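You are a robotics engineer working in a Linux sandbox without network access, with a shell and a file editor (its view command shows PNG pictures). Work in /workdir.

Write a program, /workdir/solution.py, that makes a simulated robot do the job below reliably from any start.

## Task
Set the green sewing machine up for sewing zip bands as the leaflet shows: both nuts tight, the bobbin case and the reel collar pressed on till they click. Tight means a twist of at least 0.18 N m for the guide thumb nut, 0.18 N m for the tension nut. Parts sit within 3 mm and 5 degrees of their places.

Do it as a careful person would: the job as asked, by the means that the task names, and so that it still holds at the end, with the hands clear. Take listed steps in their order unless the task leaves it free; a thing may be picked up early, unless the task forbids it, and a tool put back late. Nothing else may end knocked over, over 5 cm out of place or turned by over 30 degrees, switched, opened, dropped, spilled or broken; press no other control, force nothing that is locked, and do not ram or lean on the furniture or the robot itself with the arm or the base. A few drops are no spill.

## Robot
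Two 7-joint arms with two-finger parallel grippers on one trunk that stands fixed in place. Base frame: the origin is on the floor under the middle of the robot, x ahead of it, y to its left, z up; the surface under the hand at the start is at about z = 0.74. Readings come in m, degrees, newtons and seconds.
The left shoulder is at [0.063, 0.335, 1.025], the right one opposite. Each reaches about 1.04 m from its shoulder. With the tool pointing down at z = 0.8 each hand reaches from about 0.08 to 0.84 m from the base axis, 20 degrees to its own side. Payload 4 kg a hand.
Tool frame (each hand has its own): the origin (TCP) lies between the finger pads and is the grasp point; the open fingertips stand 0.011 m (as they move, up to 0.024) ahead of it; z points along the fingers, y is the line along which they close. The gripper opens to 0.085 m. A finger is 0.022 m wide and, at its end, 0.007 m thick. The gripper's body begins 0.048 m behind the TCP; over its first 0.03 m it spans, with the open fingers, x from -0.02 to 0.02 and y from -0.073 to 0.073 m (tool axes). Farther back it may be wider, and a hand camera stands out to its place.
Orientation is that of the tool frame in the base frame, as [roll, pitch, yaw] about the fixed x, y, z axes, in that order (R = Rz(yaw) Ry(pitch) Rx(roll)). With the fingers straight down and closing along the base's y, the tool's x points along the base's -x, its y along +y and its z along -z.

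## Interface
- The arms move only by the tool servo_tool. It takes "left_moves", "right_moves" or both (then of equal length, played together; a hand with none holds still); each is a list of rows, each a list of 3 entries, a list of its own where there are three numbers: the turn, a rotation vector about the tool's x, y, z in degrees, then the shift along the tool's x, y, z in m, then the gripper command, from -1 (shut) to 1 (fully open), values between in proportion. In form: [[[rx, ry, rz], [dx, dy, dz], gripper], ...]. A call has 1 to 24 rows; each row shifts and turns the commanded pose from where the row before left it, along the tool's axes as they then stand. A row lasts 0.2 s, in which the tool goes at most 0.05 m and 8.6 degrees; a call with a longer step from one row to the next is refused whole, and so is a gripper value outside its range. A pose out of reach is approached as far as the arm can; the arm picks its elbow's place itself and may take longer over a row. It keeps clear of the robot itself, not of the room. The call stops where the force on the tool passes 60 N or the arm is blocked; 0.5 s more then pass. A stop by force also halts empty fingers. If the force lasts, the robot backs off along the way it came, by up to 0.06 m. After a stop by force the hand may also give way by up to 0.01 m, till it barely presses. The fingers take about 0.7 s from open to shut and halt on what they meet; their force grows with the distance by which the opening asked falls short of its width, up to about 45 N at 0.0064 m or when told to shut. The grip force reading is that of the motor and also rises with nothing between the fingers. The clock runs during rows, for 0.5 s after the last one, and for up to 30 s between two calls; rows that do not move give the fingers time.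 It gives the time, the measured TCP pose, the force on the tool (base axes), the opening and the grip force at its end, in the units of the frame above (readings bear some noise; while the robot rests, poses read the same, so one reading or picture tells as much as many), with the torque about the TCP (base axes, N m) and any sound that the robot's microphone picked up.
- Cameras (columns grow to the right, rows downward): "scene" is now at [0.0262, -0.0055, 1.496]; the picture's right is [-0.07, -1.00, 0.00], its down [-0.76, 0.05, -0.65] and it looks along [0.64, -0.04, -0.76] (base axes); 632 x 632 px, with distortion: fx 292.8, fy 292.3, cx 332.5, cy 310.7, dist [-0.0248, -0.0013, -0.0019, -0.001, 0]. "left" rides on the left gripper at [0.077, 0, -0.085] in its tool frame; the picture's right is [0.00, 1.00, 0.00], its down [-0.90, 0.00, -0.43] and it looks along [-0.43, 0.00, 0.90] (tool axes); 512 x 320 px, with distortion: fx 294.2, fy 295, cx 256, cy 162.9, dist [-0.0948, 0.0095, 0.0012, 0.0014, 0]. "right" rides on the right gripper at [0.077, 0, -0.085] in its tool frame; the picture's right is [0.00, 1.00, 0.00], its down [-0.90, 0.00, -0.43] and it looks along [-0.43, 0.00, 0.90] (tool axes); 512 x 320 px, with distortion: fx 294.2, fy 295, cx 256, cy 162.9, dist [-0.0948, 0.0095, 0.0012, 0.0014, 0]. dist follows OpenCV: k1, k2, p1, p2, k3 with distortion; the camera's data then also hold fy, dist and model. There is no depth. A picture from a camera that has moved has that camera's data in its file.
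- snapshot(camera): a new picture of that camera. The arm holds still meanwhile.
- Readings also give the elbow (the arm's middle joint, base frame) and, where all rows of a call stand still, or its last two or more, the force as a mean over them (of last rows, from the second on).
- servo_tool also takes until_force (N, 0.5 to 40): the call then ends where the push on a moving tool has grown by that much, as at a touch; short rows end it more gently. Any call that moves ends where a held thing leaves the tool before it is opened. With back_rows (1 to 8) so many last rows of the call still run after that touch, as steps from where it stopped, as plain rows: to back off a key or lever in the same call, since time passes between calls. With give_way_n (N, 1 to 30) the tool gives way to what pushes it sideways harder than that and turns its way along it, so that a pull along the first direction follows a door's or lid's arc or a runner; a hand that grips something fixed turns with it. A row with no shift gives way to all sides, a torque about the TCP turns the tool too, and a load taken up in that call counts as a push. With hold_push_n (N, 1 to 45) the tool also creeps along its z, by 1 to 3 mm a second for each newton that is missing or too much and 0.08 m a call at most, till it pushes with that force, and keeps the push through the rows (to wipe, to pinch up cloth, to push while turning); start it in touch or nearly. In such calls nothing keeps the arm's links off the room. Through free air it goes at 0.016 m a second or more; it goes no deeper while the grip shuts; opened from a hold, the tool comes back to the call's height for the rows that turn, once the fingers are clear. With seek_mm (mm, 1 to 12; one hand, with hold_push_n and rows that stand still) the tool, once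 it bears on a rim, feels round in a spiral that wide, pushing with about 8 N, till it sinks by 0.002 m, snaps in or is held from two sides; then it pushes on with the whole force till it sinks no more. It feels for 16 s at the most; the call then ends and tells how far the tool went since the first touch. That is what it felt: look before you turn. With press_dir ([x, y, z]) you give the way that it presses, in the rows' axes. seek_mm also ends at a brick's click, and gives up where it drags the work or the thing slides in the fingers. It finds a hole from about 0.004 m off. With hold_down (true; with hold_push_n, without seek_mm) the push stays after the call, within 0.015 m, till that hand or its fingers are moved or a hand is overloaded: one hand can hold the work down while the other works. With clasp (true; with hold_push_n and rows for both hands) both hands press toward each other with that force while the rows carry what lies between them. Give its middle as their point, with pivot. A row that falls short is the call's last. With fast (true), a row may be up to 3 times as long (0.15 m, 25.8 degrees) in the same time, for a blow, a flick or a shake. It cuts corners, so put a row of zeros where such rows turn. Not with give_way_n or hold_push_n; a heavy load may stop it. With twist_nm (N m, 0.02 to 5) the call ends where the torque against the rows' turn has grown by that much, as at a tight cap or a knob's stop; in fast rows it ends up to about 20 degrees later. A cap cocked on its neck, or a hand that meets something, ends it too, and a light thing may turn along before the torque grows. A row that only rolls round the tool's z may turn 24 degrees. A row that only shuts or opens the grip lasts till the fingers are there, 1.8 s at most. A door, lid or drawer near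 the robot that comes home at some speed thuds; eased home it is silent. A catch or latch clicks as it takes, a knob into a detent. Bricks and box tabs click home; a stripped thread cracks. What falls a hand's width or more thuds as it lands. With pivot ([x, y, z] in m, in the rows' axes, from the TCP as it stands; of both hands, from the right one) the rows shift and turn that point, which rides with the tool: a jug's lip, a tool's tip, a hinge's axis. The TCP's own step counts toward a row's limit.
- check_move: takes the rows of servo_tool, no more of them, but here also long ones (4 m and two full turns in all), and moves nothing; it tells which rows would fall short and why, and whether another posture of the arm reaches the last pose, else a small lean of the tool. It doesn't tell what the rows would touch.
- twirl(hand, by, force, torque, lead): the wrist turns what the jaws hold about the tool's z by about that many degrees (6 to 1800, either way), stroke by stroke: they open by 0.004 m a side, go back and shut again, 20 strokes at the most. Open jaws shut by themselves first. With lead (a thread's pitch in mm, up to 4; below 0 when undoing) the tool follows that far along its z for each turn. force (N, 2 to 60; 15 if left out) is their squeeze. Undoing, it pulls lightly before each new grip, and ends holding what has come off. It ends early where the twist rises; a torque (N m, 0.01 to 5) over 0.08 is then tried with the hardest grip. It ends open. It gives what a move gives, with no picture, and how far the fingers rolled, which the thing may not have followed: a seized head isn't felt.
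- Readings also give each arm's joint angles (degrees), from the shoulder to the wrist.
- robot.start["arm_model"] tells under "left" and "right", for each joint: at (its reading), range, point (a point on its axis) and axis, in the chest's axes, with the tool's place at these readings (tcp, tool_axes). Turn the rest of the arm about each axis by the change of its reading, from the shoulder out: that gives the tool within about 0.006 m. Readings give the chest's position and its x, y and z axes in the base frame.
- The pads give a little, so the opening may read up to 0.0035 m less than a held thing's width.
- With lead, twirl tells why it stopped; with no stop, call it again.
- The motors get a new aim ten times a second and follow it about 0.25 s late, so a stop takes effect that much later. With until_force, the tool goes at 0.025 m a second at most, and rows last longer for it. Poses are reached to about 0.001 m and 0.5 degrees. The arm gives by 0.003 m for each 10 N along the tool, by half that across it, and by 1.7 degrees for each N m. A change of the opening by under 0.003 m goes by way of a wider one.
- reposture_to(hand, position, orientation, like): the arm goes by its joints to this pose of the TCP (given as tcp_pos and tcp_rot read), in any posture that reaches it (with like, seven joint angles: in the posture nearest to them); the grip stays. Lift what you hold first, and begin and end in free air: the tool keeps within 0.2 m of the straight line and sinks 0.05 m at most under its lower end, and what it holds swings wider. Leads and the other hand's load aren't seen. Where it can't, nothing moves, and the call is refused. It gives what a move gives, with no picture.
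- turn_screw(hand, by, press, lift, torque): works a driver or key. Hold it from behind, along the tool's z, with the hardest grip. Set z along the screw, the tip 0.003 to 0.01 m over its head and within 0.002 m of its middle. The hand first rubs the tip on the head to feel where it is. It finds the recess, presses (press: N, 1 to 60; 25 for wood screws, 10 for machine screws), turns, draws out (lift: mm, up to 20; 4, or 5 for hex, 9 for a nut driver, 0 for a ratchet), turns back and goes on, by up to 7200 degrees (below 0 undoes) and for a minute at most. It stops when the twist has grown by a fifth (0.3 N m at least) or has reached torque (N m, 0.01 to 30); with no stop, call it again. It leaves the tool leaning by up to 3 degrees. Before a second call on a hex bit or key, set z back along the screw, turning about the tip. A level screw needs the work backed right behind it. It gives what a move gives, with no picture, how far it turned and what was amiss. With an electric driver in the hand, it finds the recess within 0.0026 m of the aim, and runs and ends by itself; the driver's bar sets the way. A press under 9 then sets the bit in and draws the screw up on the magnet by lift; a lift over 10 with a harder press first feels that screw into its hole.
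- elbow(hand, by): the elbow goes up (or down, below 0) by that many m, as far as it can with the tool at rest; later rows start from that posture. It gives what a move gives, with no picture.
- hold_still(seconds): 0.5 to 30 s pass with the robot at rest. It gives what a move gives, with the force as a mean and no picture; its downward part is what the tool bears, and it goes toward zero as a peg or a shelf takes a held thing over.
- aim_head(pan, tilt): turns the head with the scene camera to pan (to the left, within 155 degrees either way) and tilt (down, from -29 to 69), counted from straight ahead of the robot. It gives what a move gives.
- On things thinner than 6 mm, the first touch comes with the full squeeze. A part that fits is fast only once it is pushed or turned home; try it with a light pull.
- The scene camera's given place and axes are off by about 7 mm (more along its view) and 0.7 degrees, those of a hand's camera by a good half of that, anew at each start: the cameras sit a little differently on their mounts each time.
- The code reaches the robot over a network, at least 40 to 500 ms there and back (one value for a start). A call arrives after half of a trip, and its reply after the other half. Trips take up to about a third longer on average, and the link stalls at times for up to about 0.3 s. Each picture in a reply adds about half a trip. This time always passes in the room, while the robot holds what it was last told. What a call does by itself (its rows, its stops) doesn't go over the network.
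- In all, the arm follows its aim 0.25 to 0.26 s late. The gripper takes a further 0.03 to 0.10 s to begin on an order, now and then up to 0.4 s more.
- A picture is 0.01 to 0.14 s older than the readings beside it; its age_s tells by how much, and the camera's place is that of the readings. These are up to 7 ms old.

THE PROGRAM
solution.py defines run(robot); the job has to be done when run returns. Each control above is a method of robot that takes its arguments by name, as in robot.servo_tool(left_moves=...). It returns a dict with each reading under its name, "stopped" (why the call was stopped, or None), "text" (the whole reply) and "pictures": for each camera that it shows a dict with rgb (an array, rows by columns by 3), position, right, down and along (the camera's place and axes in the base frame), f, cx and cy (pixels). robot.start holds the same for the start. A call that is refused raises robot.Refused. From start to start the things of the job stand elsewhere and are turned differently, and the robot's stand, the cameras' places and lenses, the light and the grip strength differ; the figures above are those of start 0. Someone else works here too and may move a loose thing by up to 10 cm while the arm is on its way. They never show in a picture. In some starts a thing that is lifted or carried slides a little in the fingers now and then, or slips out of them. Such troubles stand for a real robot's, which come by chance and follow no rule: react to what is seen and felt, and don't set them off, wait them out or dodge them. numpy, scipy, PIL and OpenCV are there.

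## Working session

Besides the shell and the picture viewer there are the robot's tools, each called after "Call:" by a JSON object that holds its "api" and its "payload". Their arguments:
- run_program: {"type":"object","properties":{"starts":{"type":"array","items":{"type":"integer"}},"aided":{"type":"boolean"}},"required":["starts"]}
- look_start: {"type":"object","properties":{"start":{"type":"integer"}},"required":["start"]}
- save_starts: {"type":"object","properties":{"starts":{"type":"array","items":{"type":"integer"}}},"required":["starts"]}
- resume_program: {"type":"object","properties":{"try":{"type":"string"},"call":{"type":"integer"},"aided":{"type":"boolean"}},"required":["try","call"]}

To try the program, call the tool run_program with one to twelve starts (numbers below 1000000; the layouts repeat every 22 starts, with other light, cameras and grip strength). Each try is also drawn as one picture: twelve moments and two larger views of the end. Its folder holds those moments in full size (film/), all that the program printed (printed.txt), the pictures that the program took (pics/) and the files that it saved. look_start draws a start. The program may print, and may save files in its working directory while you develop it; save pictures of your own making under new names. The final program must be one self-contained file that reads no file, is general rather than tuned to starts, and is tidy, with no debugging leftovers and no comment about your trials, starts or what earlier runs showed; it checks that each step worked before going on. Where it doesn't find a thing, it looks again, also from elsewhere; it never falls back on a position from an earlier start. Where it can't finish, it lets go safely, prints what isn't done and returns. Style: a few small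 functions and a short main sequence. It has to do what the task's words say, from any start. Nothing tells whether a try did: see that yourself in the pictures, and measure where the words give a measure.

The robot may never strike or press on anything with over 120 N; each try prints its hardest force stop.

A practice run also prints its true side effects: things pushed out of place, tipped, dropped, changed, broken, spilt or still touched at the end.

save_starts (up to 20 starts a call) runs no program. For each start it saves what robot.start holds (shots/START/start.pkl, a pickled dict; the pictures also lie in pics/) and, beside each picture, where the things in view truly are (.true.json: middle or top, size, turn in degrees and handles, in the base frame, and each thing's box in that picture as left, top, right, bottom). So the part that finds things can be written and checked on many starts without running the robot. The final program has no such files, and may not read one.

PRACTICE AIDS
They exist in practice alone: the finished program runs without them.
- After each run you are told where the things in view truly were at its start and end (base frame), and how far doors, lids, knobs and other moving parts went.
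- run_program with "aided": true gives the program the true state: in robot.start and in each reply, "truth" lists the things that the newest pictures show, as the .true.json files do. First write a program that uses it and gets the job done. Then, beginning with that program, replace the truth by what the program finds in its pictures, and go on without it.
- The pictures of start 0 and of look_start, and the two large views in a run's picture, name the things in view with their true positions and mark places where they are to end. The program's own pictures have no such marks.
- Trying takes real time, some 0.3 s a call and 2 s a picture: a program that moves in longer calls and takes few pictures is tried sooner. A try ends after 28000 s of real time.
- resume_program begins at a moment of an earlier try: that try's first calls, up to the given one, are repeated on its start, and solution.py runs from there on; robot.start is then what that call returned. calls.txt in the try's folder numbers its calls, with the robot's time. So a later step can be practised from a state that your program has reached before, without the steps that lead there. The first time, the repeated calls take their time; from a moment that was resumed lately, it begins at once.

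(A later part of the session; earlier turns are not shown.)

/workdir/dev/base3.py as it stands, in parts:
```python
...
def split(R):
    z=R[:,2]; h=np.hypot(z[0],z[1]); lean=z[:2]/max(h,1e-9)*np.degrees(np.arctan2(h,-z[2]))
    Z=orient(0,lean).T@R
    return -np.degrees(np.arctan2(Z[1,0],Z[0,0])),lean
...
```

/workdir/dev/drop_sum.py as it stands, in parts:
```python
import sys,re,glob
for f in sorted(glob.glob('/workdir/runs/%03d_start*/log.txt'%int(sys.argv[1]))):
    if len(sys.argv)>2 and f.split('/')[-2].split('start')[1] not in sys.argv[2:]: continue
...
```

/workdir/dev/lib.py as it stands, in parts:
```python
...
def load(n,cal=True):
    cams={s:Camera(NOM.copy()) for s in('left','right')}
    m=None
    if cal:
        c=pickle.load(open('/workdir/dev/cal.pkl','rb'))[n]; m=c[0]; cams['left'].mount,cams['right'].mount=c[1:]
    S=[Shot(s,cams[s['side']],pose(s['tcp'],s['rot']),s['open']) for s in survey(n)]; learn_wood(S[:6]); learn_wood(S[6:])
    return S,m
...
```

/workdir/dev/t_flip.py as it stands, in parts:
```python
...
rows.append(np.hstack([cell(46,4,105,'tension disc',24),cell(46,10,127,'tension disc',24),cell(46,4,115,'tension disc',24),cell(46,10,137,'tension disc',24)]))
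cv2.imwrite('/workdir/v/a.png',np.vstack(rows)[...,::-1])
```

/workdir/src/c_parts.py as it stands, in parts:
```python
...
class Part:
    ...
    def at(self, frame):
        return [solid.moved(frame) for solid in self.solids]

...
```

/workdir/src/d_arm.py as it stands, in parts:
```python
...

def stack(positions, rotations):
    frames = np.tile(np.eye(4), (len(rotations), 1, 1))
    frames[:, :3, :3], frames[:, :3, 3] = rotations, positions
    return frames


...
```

```bash
cd /workdir && cat runs/048_start120/pics/986_left.json | head -c 700; echo; cat > dev/verify.py <<'E'
# verify.py RUN : crops of bay (last picture before the cover) and top post (after the nut) from the program's own pictures
import sys,glob,json,re,cv2,numpy as np
run=int(sys.argv[1]); only=list(map(int,sys.argv[2:]))
MX={0:(587,-80),1:(637,-30),2:(637,20),3:(587,-80),4:(637,-30),5:(587,20),6:(587,-30),7:(587,-80),8:(587,-80),9:(587,20),10:(587,-80),11:(637,20)}
import pickle; CAL=pickle.load(open('/workdir/dev/cal.pkl','rb'))
def proj(j,p):
    d=np.asarray(p)/1e3-j['position']; x,y,z=d@j['right'],d@j['down'],d@j['along']
    r2=(x*x+y*y)/z/z; k=1+j['dist'][0]*r2
    return np.array([j['cx']+j['f']*x/z*k,j['cy']+j['f']*y/z*k]),z*1e3
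def cut(f,j,p,R,label):
    (u,v),z=proj(j,p); r=R*j['f']/z; im=cv2.imread(f)
    g=(np.stack(np.meshgrid(*[np.linspace(-r,r,200)]*2),-1)+[u,v]).astype('f4')
    im=cv2.remap(im,g,None,cv2.INTER_CUBIC)[::-1,::-1]; im=np.ascontiguousarray((255*(im/255)**.7).astype('u1')); cv2.putText(im,label,(3,14),0,.45,(0,0,255),1); return im
cols=[]
for d in sorted(glob.glob('/workdir/runs/%03d_start*'%run),key=lambda d:int(d.split('start')[1])):
    n=int(d.split('start')[1])
    if only and n not in only: continue
    m=CAL[n%22][0]; at=lambda *p:m[:3,:3]@p+m[:3,3]
    P=[(f[:-4]+'png',json.load(open(f))) for f in sorted(glob.glob(d+'/pics/*.json'),key=lambda f:int(f.split('/')[-1].split('_')[0])) if 'scene' not in f]
    def near(p,dmax):
        return [(f,j) for f,j in P if 0<proj(j,p)[1]<dmax and abs(proj(j,p)[0][0]-256)<60 and 60<proj(j,p)[0][1]<300]
    bay=near(at(-128,5,25),175); top=near(at(5.4,14.6,235),185)
    cells=[cut(*bay[i],at(-128,5,25),42,'%d bay %d/%d'%(n,i,len(bay))) for i in (-3,-2,-1) if len(bay)>=-i]
    cells+=[cut(*top[i],at(5.4,14.6,232),36,'top %d/%d'%(i,len(top))) for i in (-3,-2,-1)]
    cols.append(np.hstack([np.zeros((200,200,3),'u1')]*(6-len(cells))+cells))
if len(cols)%2: cols.append(cols[0]*0)
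h=len(cols)//2; cv2.imwrite('/workdir/v/a.png',np.hstack([np.vstack(cols[:h]),np.vstack(cols[h:])]))
E
python dev/verify.py 48
```

```text
{"position": [0.5887, 0.0751, 0.9277], "right": [-0.875, -0.4842, 0.0023], "down": [-0.4353, 0.7887, 0.4341], "along": [-0.212, 0.3788, -0.9008], "f": 294.2, "cx": 256.0, "cy": 162.9, "fy": 295.0, "dist": [-0.0948, 0.0095, 0.0012, 0.0014, 0], "model": "radial", "age_s": 0.046}
```

View /workdir/v/a.png

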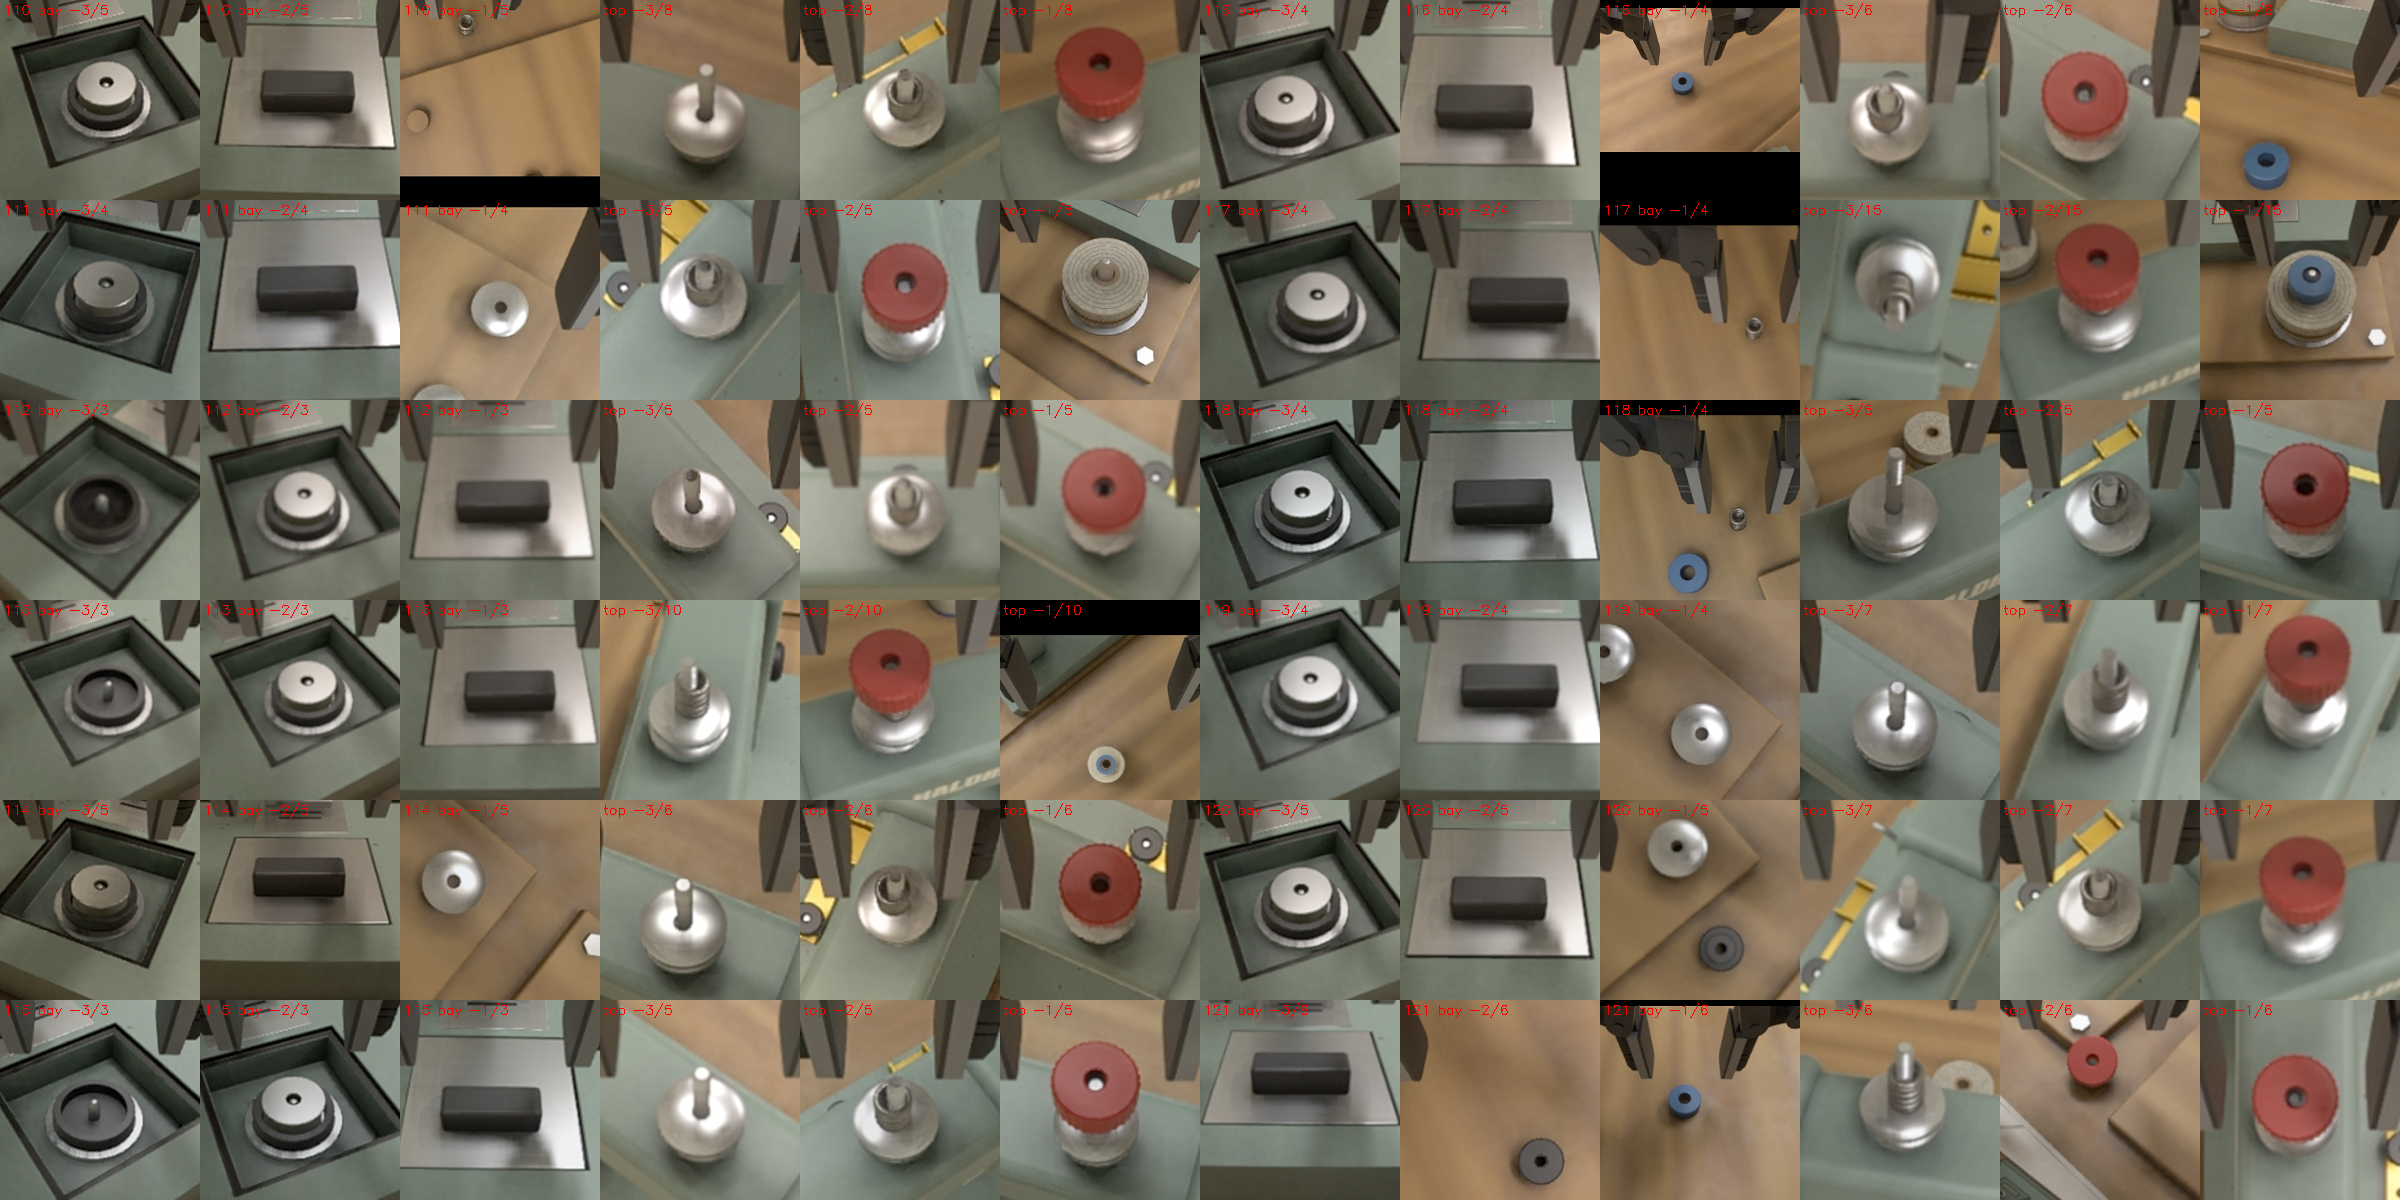

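```bash
cd /workdir; cmp solution.py dev/final_v1.py && echo same; wc -l solution.py; ls
```

```text
same
1867 solution.py
dev
pics
runs
shots
solution.py
src
src_045
start0
v
```

Call:
{"api": "run_program", "payload": {"starts": [122,123,124,125,126,127,128,129,130,131]}}

```text
start 122: the program ran to its end; ended at 1531 s after 781 calls; force stops 0; side effects: none; picture: runs/049_start122/film.png
truly, at the start (base frame, m): large bobbin middle [0.527, 0.415, 0.761], turned -90.0 degrees; bay cover plate middle [0.733, 0.462, 0.752], turned 64.0 degrees; zip guide middle [0.765, 0.042, 0.747], turned 49.0 degrees; tension disc middle [0.525, -0.303, 0.759], turned -88.0 degrees; tension disc middle [0.527, -0.371, 0.759], turned -88.0 degrees; tension spring middle [0.454, 0.246, 0.749], turned 146.0 degrees; cone dish middle [0.666, -0.304, 0.761], turned -88.0 degrees; small thread cone middle [0.557, -0.486, 0.791], turned 125.0 degrees; zip reel middle [0.738, 0.269, 0.755], turned 83.0 degrees; bobbin case middle [0.602, 0.269, 0.756], turned 124.0 degrees; tension nut middle [0.353, 0.346, 0.748], turned -171.0 degrees; reel collar middle [0.543, 0.506, 0.746], turned -125.0 degrees
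truly, at the end (base frame, m): bay cover plate middle [0.592, 0.149, 0.78], turned -90.0 degrees; zip guide middle [0.528, 0.054, 0.783], turned -90.0 degrees; tension disc middle [0.603, 0.014, 0.961], turned 68.0 degrees; tension disc middle [0.603, 0.015, 0.954], turned 78.0 degrees; tension spring middle [0.602, 0.016, 0.974], turned -98.0 degrees; cone dish middle [0.607, -0.201, 0.761], turned -42.0 degrees; small thread cone middle [0.607, -0.203, 0.811], turned -156.0 degrees; zip reel middle [0.551, 0.242, 0.769], turned -20.0 degrees; guide thumb nut middle [0.527, 0.016, 0.789], turned 39.0 degrees; tension nut middle [0.602, 0.015, 0.991], turned -148.0 degrees; reel collar middle [0.552, 0.242, 0.791], turned 101.0 degrees; scrap tray middle [0.567, 0.67, 0.752], turned -90.0 degrees; parts block middle [0.597, 0.382, 0.748], turned -90.0 degrees; folded yellow t-shirt middle [0.439, -0.875, 0.771], turned -89.0 degrees; parts block middle [0.596, -0.336, 0.748], turned -88.0 degrees; seat spring middle [0.587, 0.875, 0.821], turned -90.0 degrees
guide thumb nut: bears a twist of 0.32 N m
tension nut: bears a twist of 0.28 N m
small thread cone: it is no longer where it was seen
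All parts are in place.

start 123: the program ran to its end; ended at 1666 s after 859 calls; force stops 0; side effects: none; picture: runs/049_start123/film.png
truly, at the start (base frame, m): large bobbin middle [0.517, 0.303, 0.761], turned -87.0 degrees; bay cover plate middle [0.674, 0.284, 0.755], turned 152.0 degrees; zip guide middle [0.888, -0.203, 0.747], turned 106.0 degrees; tension disc middle [0.552, -0.425, 0.759], turned -86.0 degrees; tension disc middle [0.557, -0.493, 0.759], turned -86.0 degrees; tension spring middle [0.524, 0.375, 0.749], turned 160.0 degrees; cone dish middle [0.692, -0.421, 0.761], turned -86.0 degrees; small thread cone middle [0.785, -0.416, 0.791], turned 174.0 degrees; zip reel middle [0.382, -0.011, 0.755], turned 169.0 degrees; bobbin case middle [0.712, 0.378, 0.746], turned 152.0 degrees; guide thumb nut middle [0.462, -0.498, 0.748], turned 64.0 degrees; tension nut middle [0.535, 0.438, 0.748], turned 37.0 degrees; reel collar middle [0.775, 0.039, 0.746], turned -51.0 degrees
truly, at the end (base frame, m): bay cover plate middle [0.592, 0.048, 0.78], turned -90.0 degrees; zip guide middle [0.527, -0.046, 0.783], turned -90.0 degrees; tension disc middle [0.602, -0.084, 0.954], turned 102.0 degrees; tension disc middle [0.602, -0.084, 0.961], turned 129.0 degrees; tension spring middle [0.601, -0.085, 0.974], turned -134.0 degrees; cone dish middle [0.607, -0.302, 0.761], turned -20.0 degrees; small thread cone middle [0.606, -0.301, 0.811], turned -143.0 degrees; zip reel middle [0.552, 0.143, 0.769], turned -114.0 degrees; guide thumb nut middle [0.527, -0.084, 0.789], turned -43.0 degrees; tension nut middle [0.602, -0.085, 0.991], turned 113.0 degrees; reel collar middle [0.552, 0.142, 0.791], turned 56.0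 degrees; brass thumb nut middle [0.587, 0.775, 0.86], turned -90.0 degrees; scrap tray middle [0.567, 0.57, 0.752], turned -90.0 degrees; seat spring middle [0.587, 0.775, 0.821], turned -90.0 degrees; parts block middle [0.624, -0.455, 0.748], turned -86.0 degrees; mounting bar middle [0.587, 0.86, 0.862], turned -90.0 degrees
guide thumb nut: bears a twist of 0.27 N m
tension nut: bears a twist of 0.27 N m
All parts are in place.

start 124: the program ran to its end; ended at 1882 s after 789 calls; force stops 0; side effects: none; picture: runs/049_start124/film.png
truly, at the start (base frame, m): large bobbin middle [0.537, 0.463, 0.761], turned -94.0 degrees; bay cover plate middle [0.718, 0.411, 0.754], turned -83.0 degrees; zip guide middle [0.808, -0.077, 0.747], turned -55.0 degrees; tension disc middle [0.595, -0.264, 0.759], turned -107.0 degrees; tension disc middle [0.574, -0.329, 0.759], turned -107.0 degrees; tension spring middle [0.756, 0.312, 0.749], turned -112.0 degrees; cone dish middle [0.727, -0.311, 0.761], turned -107.0 degrees; small thread cone middle [0.805, 0.056, 0.791], turned 99.0 degrees; zip reel middle [0.605, 0.548, 0.755], turned -91.0 degrees; bobbin case middle [0.632, 0.444, 0.754], turned -82.0 degrees; guide thumb nut middle [0.376, -0.253, 0.748], turned 104.0 degrees; tension nut middle [0.625, 0.273, 0.758], turned 171.0 degrees; reel collar middle [0.413, 0.431, 0.746], turned 169.0 degrees
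truly, at the end (base frame, m): bay cover plate middle [0.593, 0.198, 0.78], turned -90.0 degrees; zip guide middle [0.526, 0.104, 0.783], turned -90.0 degrees; tension disc middle [0.601, 0.065, 0.954], turned 6.0 degrees; tension disc middle [0.602, 0.065, 0.961], turned 17.0 degrees; tension spring middle [0.601, 0.065, 0.974], turned -39.0 degrees; cone dish middle [0.607, -0.152, 0.761], turned -44.0 degrees; small thread cone middle [0.606, -0.152, 0.811], turned -153.0 degrees; zip reel middle [0.553, 0.291, 0.769], turned 142.0 degrees; guide thumb nut middle [0.527, 0.066, 0.789], turned -59.0 degrees; tension nut middle [0.602, 0.065, 0.991], turned 163.0 degrees; reel collar middle [0.552, 0.292, 0.791], turned 143.0 degrees; scrap tray middle [0.567, 0.72, 0.752], turned -90.0 degrees; folded yellow t-shirt middle [0.439, -0.825, 0.771], turned -89.0 degrees; parts block middle [0.604, 0.425, 0.748], turned -94.0 degrees; folded yellow t-shirt middle [0.442, -0.821, 0.75], turned -91.0 degrees
zip guide: the fingers have no proper hold of it
guide thumb nut: bears a twist of 0.26 N m
tension nut: bears a twist of 0.28 N m
All parts are in place.

start 125: the program ran to its end; ended at 1396 s after 706 calls; force stops 0; side effects: none; picture: runs/049_start125/film.png
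truly, at the start (base frame, m): large bobbin middle [0.536, 0.431, 0.761], turned -90.0 degrees; bay cover plate middle [0.387, 0.376, 0.747], turned 137.0 degrees; zip guide middle [0.357, -0.148, 0.747], turned -141.0 degrees; tension disc middle [0.554, -0.352, 0.759], turned -62.0 degrees; tension disc middle [0.586, -0.412, 0.759], turned -62.0 degrees; tension spring middle [0.466, 0.325, 0.749], turned -95.0 degrees; cone dish middle [0.68, -0.29, 0.761], turned -62.0 degrees; small thread cone middle [0.804, -0.08, 0.791], turned 77.0 degrees; zip reel middle [0.329, 0.118, 0.755], turned -171.0 degrees; bobbin case middle [0.528, 0.513, 0.746], turned 178.0 degrees; guide thumb nut middle [0.387, -0.231, 0.748], turned 54.0 degrees; tension nut middle [0.447, 0.052, 0.748], turned 134.0 degrees; reel collar middle [0.718, 0.275, 0.746], turned 152.0 degrees; parts block middle [0.606, 0.398, 0.748], turned -90.0 degrees
truly, at the end (base frame, m): bay cover plate middle [0.592, 0.149, 0.78], turned -90.0 degrees; zip guide middle [0.528, 0.054, 0.783], turned -90.0 degrees; tension disc middle [0.601, 0.015, 0.961], turned 105.0 degrees; cone dish middle [0.606, -0.202, 0.761], turned -15.0 degrees; small thread cone middle [0.607, -0.201, 0.811], turned 141.0 degrees; zip reel middle [0.552, 0.241, 0.769], turned 176.0 degrees; guide thumb nut middle [0.527, 0.016, 0.789], turned -95.0 degrees; tension nut middle [0.602, 0.015, 0.991], turned 19.0 degrees; reel collar middle [0.552, 0.242, 0.791], turned -82.0 degrees; scrap tray middle [0.567, 0.67, 0.752], turned -90.0 degrees; parts block middle [0.606, 0.398, 0.748], turned -90.0 degrees; folded yellow t-shirt middle [0.439, -0.875, 0.771], turned -89.0 degrees; seat spring middle [0.587, 0.875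, 0.821], turned -90.0 degrees; folded yellow t-shirt middle [0.442, -0.871, 0.75], turned -91.0 degrees; parts block middle [0.632, -0.35, 0.748], turned -62.0 degrees
bobbin case: the fingers have no proper hold of it
guide thumb nut: bears a twist of 0.28 N m
tension nut: bears a twist of 0.28 N m
All parts are in place.

start 126: the program ran to its end; ended at 1639 s after 869 calls; force stops 0; side effects: none; picture: runs/049_start126/film.png
truly, at the start (base frame, m): large bobbin middle [0.54, 0.348, 0.761], turned -104.0 degrees; bay cover plate middle [0.677, 0.385, 0.752], turned -179.0 degrees; zip guide middle [0.827, -0.457, 0.747], turned -172.0 degrees; tension disc middle [0.51, -0.443, 0.759], turned -99.0 degrees; tension disc middle [0.499, -0.51, 0.759], turned -99.0 degrees; tension spring middle [0.485, 0.271, 0.757], turned -54.0 degrees; cone dish middle [0.647, -0.47, 0.761], turned -99.0 degrees; zip reel middle [0.828, -0.086, 0.755], turned -58.0 degrees; bobbin case middle [0.534, 0.23, 0.75], turned -162.0 degrees; guide thumb nut middle [0.754, -0.303, 0.748], turned 58.0 degrees; tension nut middle [0.426, 0.053, 0.748], turned 42.0 degrees; reel collar middle [0.654, 0.123, 0.756], turned 61.0 degrees
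truly, at the end (base frame, m): bay cover plate middle [0.592, 0.048, 0.78], turned -89.0 degrees; zip guide middle [0.527, -0.047, 0.783], turned -90.0 degrees; tension disc middle [0.602, -0.085, 0.954], turned 79.0 degrees; tension disc middle [0.603, -0.085, 0.961], turned 83.0 degrees; cone dish middle [0.607, -0.303, 0.761], turned -42.0 degrees; small thread cone middle [0.607, -0.302, 0.811], turned 52.0 degrees; zip reel middle [0.552, 0.143, 0.769], turned 40.0 degrees; guide thumb nut middle [0.527, -0.084, 0.789], turned -6.0 degrees; tension nut middle [0.602, -0.085, 0.991], turned 3.0 degrees; reel collar middle [0.552, 0.142, 0.791], turned -172.0 degrees; brass thumb nut middle [0.587, 0.775, 0.86], turned -90.0 degrees; scrap tray middle [0.567, 0.57, 0.752], turned -90.0 degrees; parts block middle [0.573, -0.489, 0.748], turned -99.0 degrees; seat spring middle [0.587, 0.775, 0.821], turned -90.0 degrees; mounting bar middle [0.587, 0.86, 0.862], turned -90.0 degrees
bay cover plate: it slipped out of the fingers
guide thumb nut: bears a twist of 0.30 N m
tension nut: bears a twist of 0.26 N m
All parts are in place.

start 127: the program ran to its end; ended at 1868 s after 996 calls; force stops 0; side effects: none; picture: runs/049_start127/film.png
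truly, at the start (base frame, m): large bobbin middle [0.531, 0.369, 0.761], turned -88.0 degrees; bay cover plate middle [0.717, 0.405, 0.754], turned -131.0 degrees; zip guide middle [0.572, -0.466, 0.753], turned -171.0 degrees; tension disc middle [0.405, -0.436, 0.759], turned -57.0 degrees; tension disc middle [0.442, -0.493, 0.759], turned -57.0 degrees; tension spring middle [0.674, 0.263, 0.749], turned -111.0 degrees; cone dish middle [0.526, -0.365, 0.761], turned -57.0 degrees; small thread cone middle [0.793, -0.241, 0.791], turned 62.0 degrees; zip reel middle [0.753, 0.046, 0.755], turned 38.0 degrees; bobbin case middle [0.573, 0.462, 0.746], turned -174.0 degrees; guide thumb nut middle [0.522, -0.245, 0.758], turned -124.0 degrees; tension nut middle [0.631, 0.184, 0.758], turned -179.0 degrees; reel collar middle [0.624, 0.363, 0.754], turned -68.0 degrees
truly, at the end (base frame, m): bay cover plate middle [0.593, 0.099, 0.78], turned -90.0 degrees; zip guide middle [0.527, 0.005, 0.783], turned -90.0 degrees; tension disc middle [0.602, -0.035, 0.954], turned 129.0 degrees; tension disc middle [0.601, -0.035, 0.961], turned 144.0 degrees; tension spring middle [0.601, -0.035, 0.974], turned -15.0 degrees; cone dish middle [0.608, -0.252, 0.761], turned -30.0 degrees; small thread cone middle [0.607, -0.251, 0.811], turned 88.0 degrees; zip reel middle [0.551, 0.192, 0.769], turned -46.0 degrees; guide thumb nut middle [0.527, -0.034, 0.789], turned 117.0 degrees; tension nut middle [0.602, -0.035, 0.991], turned -93.0 degrees; reel collar middle [0.552, 0.192, 0.791], turned 98.0 degrees; parts block middle [0.483, -0.428, 0.748], turned -57.0 degrees; scrap tray middle [0.567, 0.62, 0.752], turned -90.0 degrees; parts block middle [0.602, 0.338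, 0.748], turned -88.0 degrees
bobbin case: it slipped out of the fingers
bobbin case: the fingers have no proper hold of it
bobbin case: something is in the way of the fingers
bobbin case: something is in the way of the fingers
bobbin case: something is in the way of the fingers
bobbin case: something is in the way of the fingers
guide thumb nut: bears a twist of 0.28 N m
tension nut: bears a twist of 0.29 N m
All parts are in place.

start 128: the program ran to its end; ended at 1611 s after 797 calls; force stops 0; side effects: none; picture: runs/049_start128/film.png
truly, at the start (base frame, m): large bobbin middle [0.515, 0.247, 0.761], turned -87.0 degrees; bay cover plate middle [0.382, 0.277, 0.747], turned -88.0 degrees; zip guide middle [0.576, -0.58, 0.755], turned -33.0 degrees; tension disc middle [0.493, -0.442, 0.759], turned -123.0 degrees; tension disc middle [0.456, -0.499, 0.759], turned -123.0 degrees; tension spring middle [0.546, 0.11, 0.763], turned 150.0 degrees; cone dish middle [0.608, -0.521, 0.761], turned -123.0 degrees; small thread cone middle [0.858, -0.236, 0.791], turned 32.0 degrees; zip reel middle [0.452, -0.134, 0.755], turned 91.0 degrees; bobbin case middle [0.442, 0.085, 0.746], turned 51.0 degrees; guide thumb nut middle [0.824, -0.439, 0.748], turned -14.0 degrees; tension nut middle [0.726, 0.335, 0.748], turned 45.0 degrees; reel collar middle [0.565, 0.393, 0.746], turned 104.0 degrees
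truly, at the end (base frame, m): bay cover plate middle [0.592, -0.002, 0.78], turned -90.0 degrees; zip guide middle [0.527, -0.097, 0.783], turned -90.0 degrees; tension disc middle [0.602, -0.135, 0.954], turned 178.0 degrees; tension disc middle [0.601, -0.135, 0.961], turned 71.0 degrees; tension spring middle [0.602, -0.136, 0.974], turned -178.0 degrees; cone dish middle [0.607, -0.353, 0.761], turned -62.0 degrees; small thread cone middle [0.607, -0.353, 0.811], turned 145.0 degrees; zip reel middle [0.552, 0.092, 0.769], turned -129.0 degrees; guide thumb nut middle [0.527, -0.134, 0.789], turned -76.0 degrees; tension nut middle [0.602, -0.135, 0.991], turned 103.0 degrees; reel collar middle [0.552, 0.092, 0.791], turned -174.0 degrees; brass thumb nut middle [0.587, 0.725, 0.86], turned -90.0 degrees; seat spring middle [0.587, 0.725, 0.821], turned -90.0 degrees; parts block middle [0.533, -0.509, 0.748], turned -123.0 degrees; scrap tray middle [0.567, 0.52, 0.752], turned -90.0 degrees; mounting bar middle [0.587, 0.81, 0.862], turned -90.0 degrees
guide thumb nut: it slipped out of the fingers
guide thumb nut: bears a twist of 0.28 N m
tension nut: bears a twist of 0.30 N m
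All parts are in place.

start 129: the program ran to its end; ended at 1573 s after 810 calls; force stops 0; side effects: none; picture: runs/049_start129/film.png
truly, at the start (base frame, m): large bobbin middle [0.472, 0.459, 0.761], turned -99.0 degrees; bay cover plate middle [0.664, 0.272, 0.757], turned 104.0 degrees; zip guide middle [0.824, -0.306, 0.747], turned 95.0 degrees; tension disc middle [0.484, -0.292, 0.759], turned -115.0 degrees; tension disc middle [0.455, -0.354, 0.759], turned -115.0 degrees; tension spring middle [0.476, 0.122, 0.749], turned -2.0 degrees; cone dish middle [0.608, -0.356, 0.761], turned -115.0 degrees; small thread cone middle [0.803, 0.001, 0.791], turned -132.0 degrees; zip reel middle [0.714, 0.424, 0.755], turned 2.0 degrees; bobbin case middle [0.442, 0.067, 0.746], turned 27.0 degrees; guide thumb nut middle [0.645, -0.208, 0.758], turned 40.0 degrees; tension nut middle [0.473, 0.225, 0.754], turned 89.0 degrees; reel collar middle [0.356, 0.19, 0.746], turned -148.0 degrees; parts block middle [0.536, 0.415, 0.748], turned -99.0 degrees
truly, at the end (base frame, m): bay cover plate middle [0.591, 0.148, 0.78], turned -90.0 degrees; zip guide middle [0.527, 0.054, 0.783], turned -90.0 degrees; tension disc middle [0.602, 0.016, 0.961], turned 44.0 degrees; cone dish middle [0.607, -0.202, 0.761], turned -79.0 degrees; small thread cone middle [0.608, -0.202, 0.811], turned -78.0 degrees; zip reel middle [0.551, 0.243, 0.769], turned -2.0 degrees; guide thumb nut middle [0.527, 0.016, 0.789], turned -110.0 degrees; tension nut middle [0.602, 0.015, 0.991], turned 50.0 degrees; reel collar middle [0.552, 0.242, 0.791], turned 118.0 degrees; scrap tray middle [0.567, 0.67, 0.752], turned -90.0 degrees; parts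 block middle [0.536, 0.415, 0.748], turned -99.0 degrees; parts block middle [0.532, -0.354, 0.748], turned -115.0 degrees; folded yellow t-shirt middle [0.439, -0.875, 0.771], turned -89.0 degrees; seat spring middle [0.587, 0.875, 0.821], turned -90.0 degrees; folded yellow t-shirt middle [0.442, -0.871, 0.75], turned -91.0 degrees
zip guide: the fingers have no proper hold of it
guide thumb nut: bears a twist of 0.30 N m
tension nut: bears a twist of 0.28 N m
All parts are in place.

start 130: the program ran to its end; ended at 1453 s after 744 calls; force stops 0; side effects: none; picture: runs/049_start130/film.png
truly, at the start (base frame, m): large bobbin middle [0.523, 0.407, 0.761], turned -91.0 degrees; bay cover plate middle [0.679, 0.351, 0.755], turned 92.0 degrees; zip guide middle [0.535, -0.214, 0.757], turned 113.0 degrees; tension disc middle [0.48, -0.308, 0.759], turned -91.0 degrees; tension disc middle [0.479, -0.376, 0.759], turned -91.0 degrees; tension spring middle [0.697, 0.465, 0.749], turned -14.0 degrees; cone dish middle [0.62, -0.314, 0.761], turned -91.0 degrees; small thread cone middle [0.721, -0.479, 0.791], turned -30.0 degrees; zip reel middle [0.425, 0.032, 0.755], turned -142.0 degrees; bobbin case middle [0.458, 0.485, 0.746], turned -179.0 degrees; tension nut middle [0.633, 0.521, 0.748], turned 13.0 degrees
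truly, at the end (base frame, m): bay cover plate middle [0.593, 0.148, 0.78], turned -90.0 degrees; zip guide middle [0.527, 0.054, 0.783], turned -90.0 degrees; tension disc middle [0.602, 0.015, 0.961], turned -174.0 degrees; tension spring middle [0.601, 0.015, 0.974], turned 72.0 degrees; cone dish middle [0.607, -0.202, 0.761], turned -54.0 degrees; small thread cone middle [0.608, -0.202, 0.811], turned 56.0 degrees; zip reel middle [0.552, 0.242, 0.769], turned 175.0 degrees; guide thumb nut middle [0.527, 0.016, 0.789], turned -81.0 degrees; tension nut middle [0.602, 0.015, 0.991], turned -149.0 degrees; reel collar middle [0.552, 0.242, 0.791], turned 135.0 degrees; scrap tray middle [0.567, 0.67, 0.752], turned -90.0 degrees; parts block middle [0.549, -0.343, 0.748], turned -91.0 degrees; parts block middle [0.592, 0.373, 0.748], turned -91.0 degrees; folded yellow t-shirt middle [0.439, -0.875, 0.771], turned -89.0 degrees; seat spring middle [0.587, 0.875, 0.821], turned -90.0 degrees; folded yellow t-shirt middle [0.442, -0.871, 0.75], turned -91.0 degrees
guide thumb nut: bears a twist of 0.28 N m
tension nut: bears a twist of 0.28 N m
reel collar: the fingers have no proper hold of it
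All parts are in place.

start 131: the program ran to its end; ended at 1643 s after 786 calls; force stops 0; side effects: none; picture: runs/049_start131/film.png
truly, at the start (base frame, m): large bobbin middle [0.532, 0.407, 0.761], turned -88.0 degrees; bay cover plate middle [0.474, 0.323, 0.753], turned 116.0 degrees; zip guide middle [0.433, -0.365, 0.747], turned -9.0 degrees; tension disc middle [0.551, -0.306, 0.759], turned -85.0 degrees; tension disc middle [0.558, -0.374, 0.759], turned -85.0 degrees; tension spring middle [0.596, 0.145, 0.767], turned 40.0 degrees; cone dish middle [0.691, -0.298, 0.761], turned -85.0 degrees; bobbin case middle [0.483, 0.222, 0.753], turned -36.0 degrees; guide thumb nut middle [0.698, -0.467, 0.748], turned 137.0 degrees; tension nut middle [0.509, 0.468, 0.748], turned 68.0 degrees; reel collar middle [0.705, 0.233, 0.746], turned -49.0 degrees
truly, at the end (base frame, m): bay cover plate middle [0.592, 0.148, 0.78], turned -90.0 degrees; zip guide middle [0.527, 0.054, 0.783], turned -90.0 degrees; tension disc middle [0.602, 0.015, 0.954], turned 70.0 degrees; tension disc middle [0.603, 0.015, 0.961], turned 78.0 degrees; tension spring middle [0.601, 0.015, 0.974], turned -42.0 degrees; cone dish middle [0.607, -0.202, 0.761], turned -31.0 degrees; small thread cone middle [0.607, -0.203, 0.811], turned 110.0 degrees; zip reel middle [0.552, 0.243, 0.769], turned 30.0 degrees; guide thumb nut middle [0.527, 0.016, 0.789], turned 83.0 degrees; tension nut middle [0.602, 0.015, 0.991], turned 171.0 degrees; reel collar middle [0.552, 0.242, 0.791], turned -75.0 degrees; scrap tray middle [0.567, 0.67, 0.752], turned -90.0 degrees; parts block middle [0.605, 0.381, 0.748], turned -90.0 degrees; folded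 yellow t-shirt middle [0.439, -0.875, 0.771], turned -89.0 degrees; seat spring middle [0.587, 0.875, 0.821], turned -90.0 degrees; folded yellow t-shirt middle [0.442, -0.871, 0.75], turned -91.0 degrees
guide thumb nut: bears a twist of 0.28 N m
tension nut: bears a twist of 0.27 N m
All parts are in place.
```

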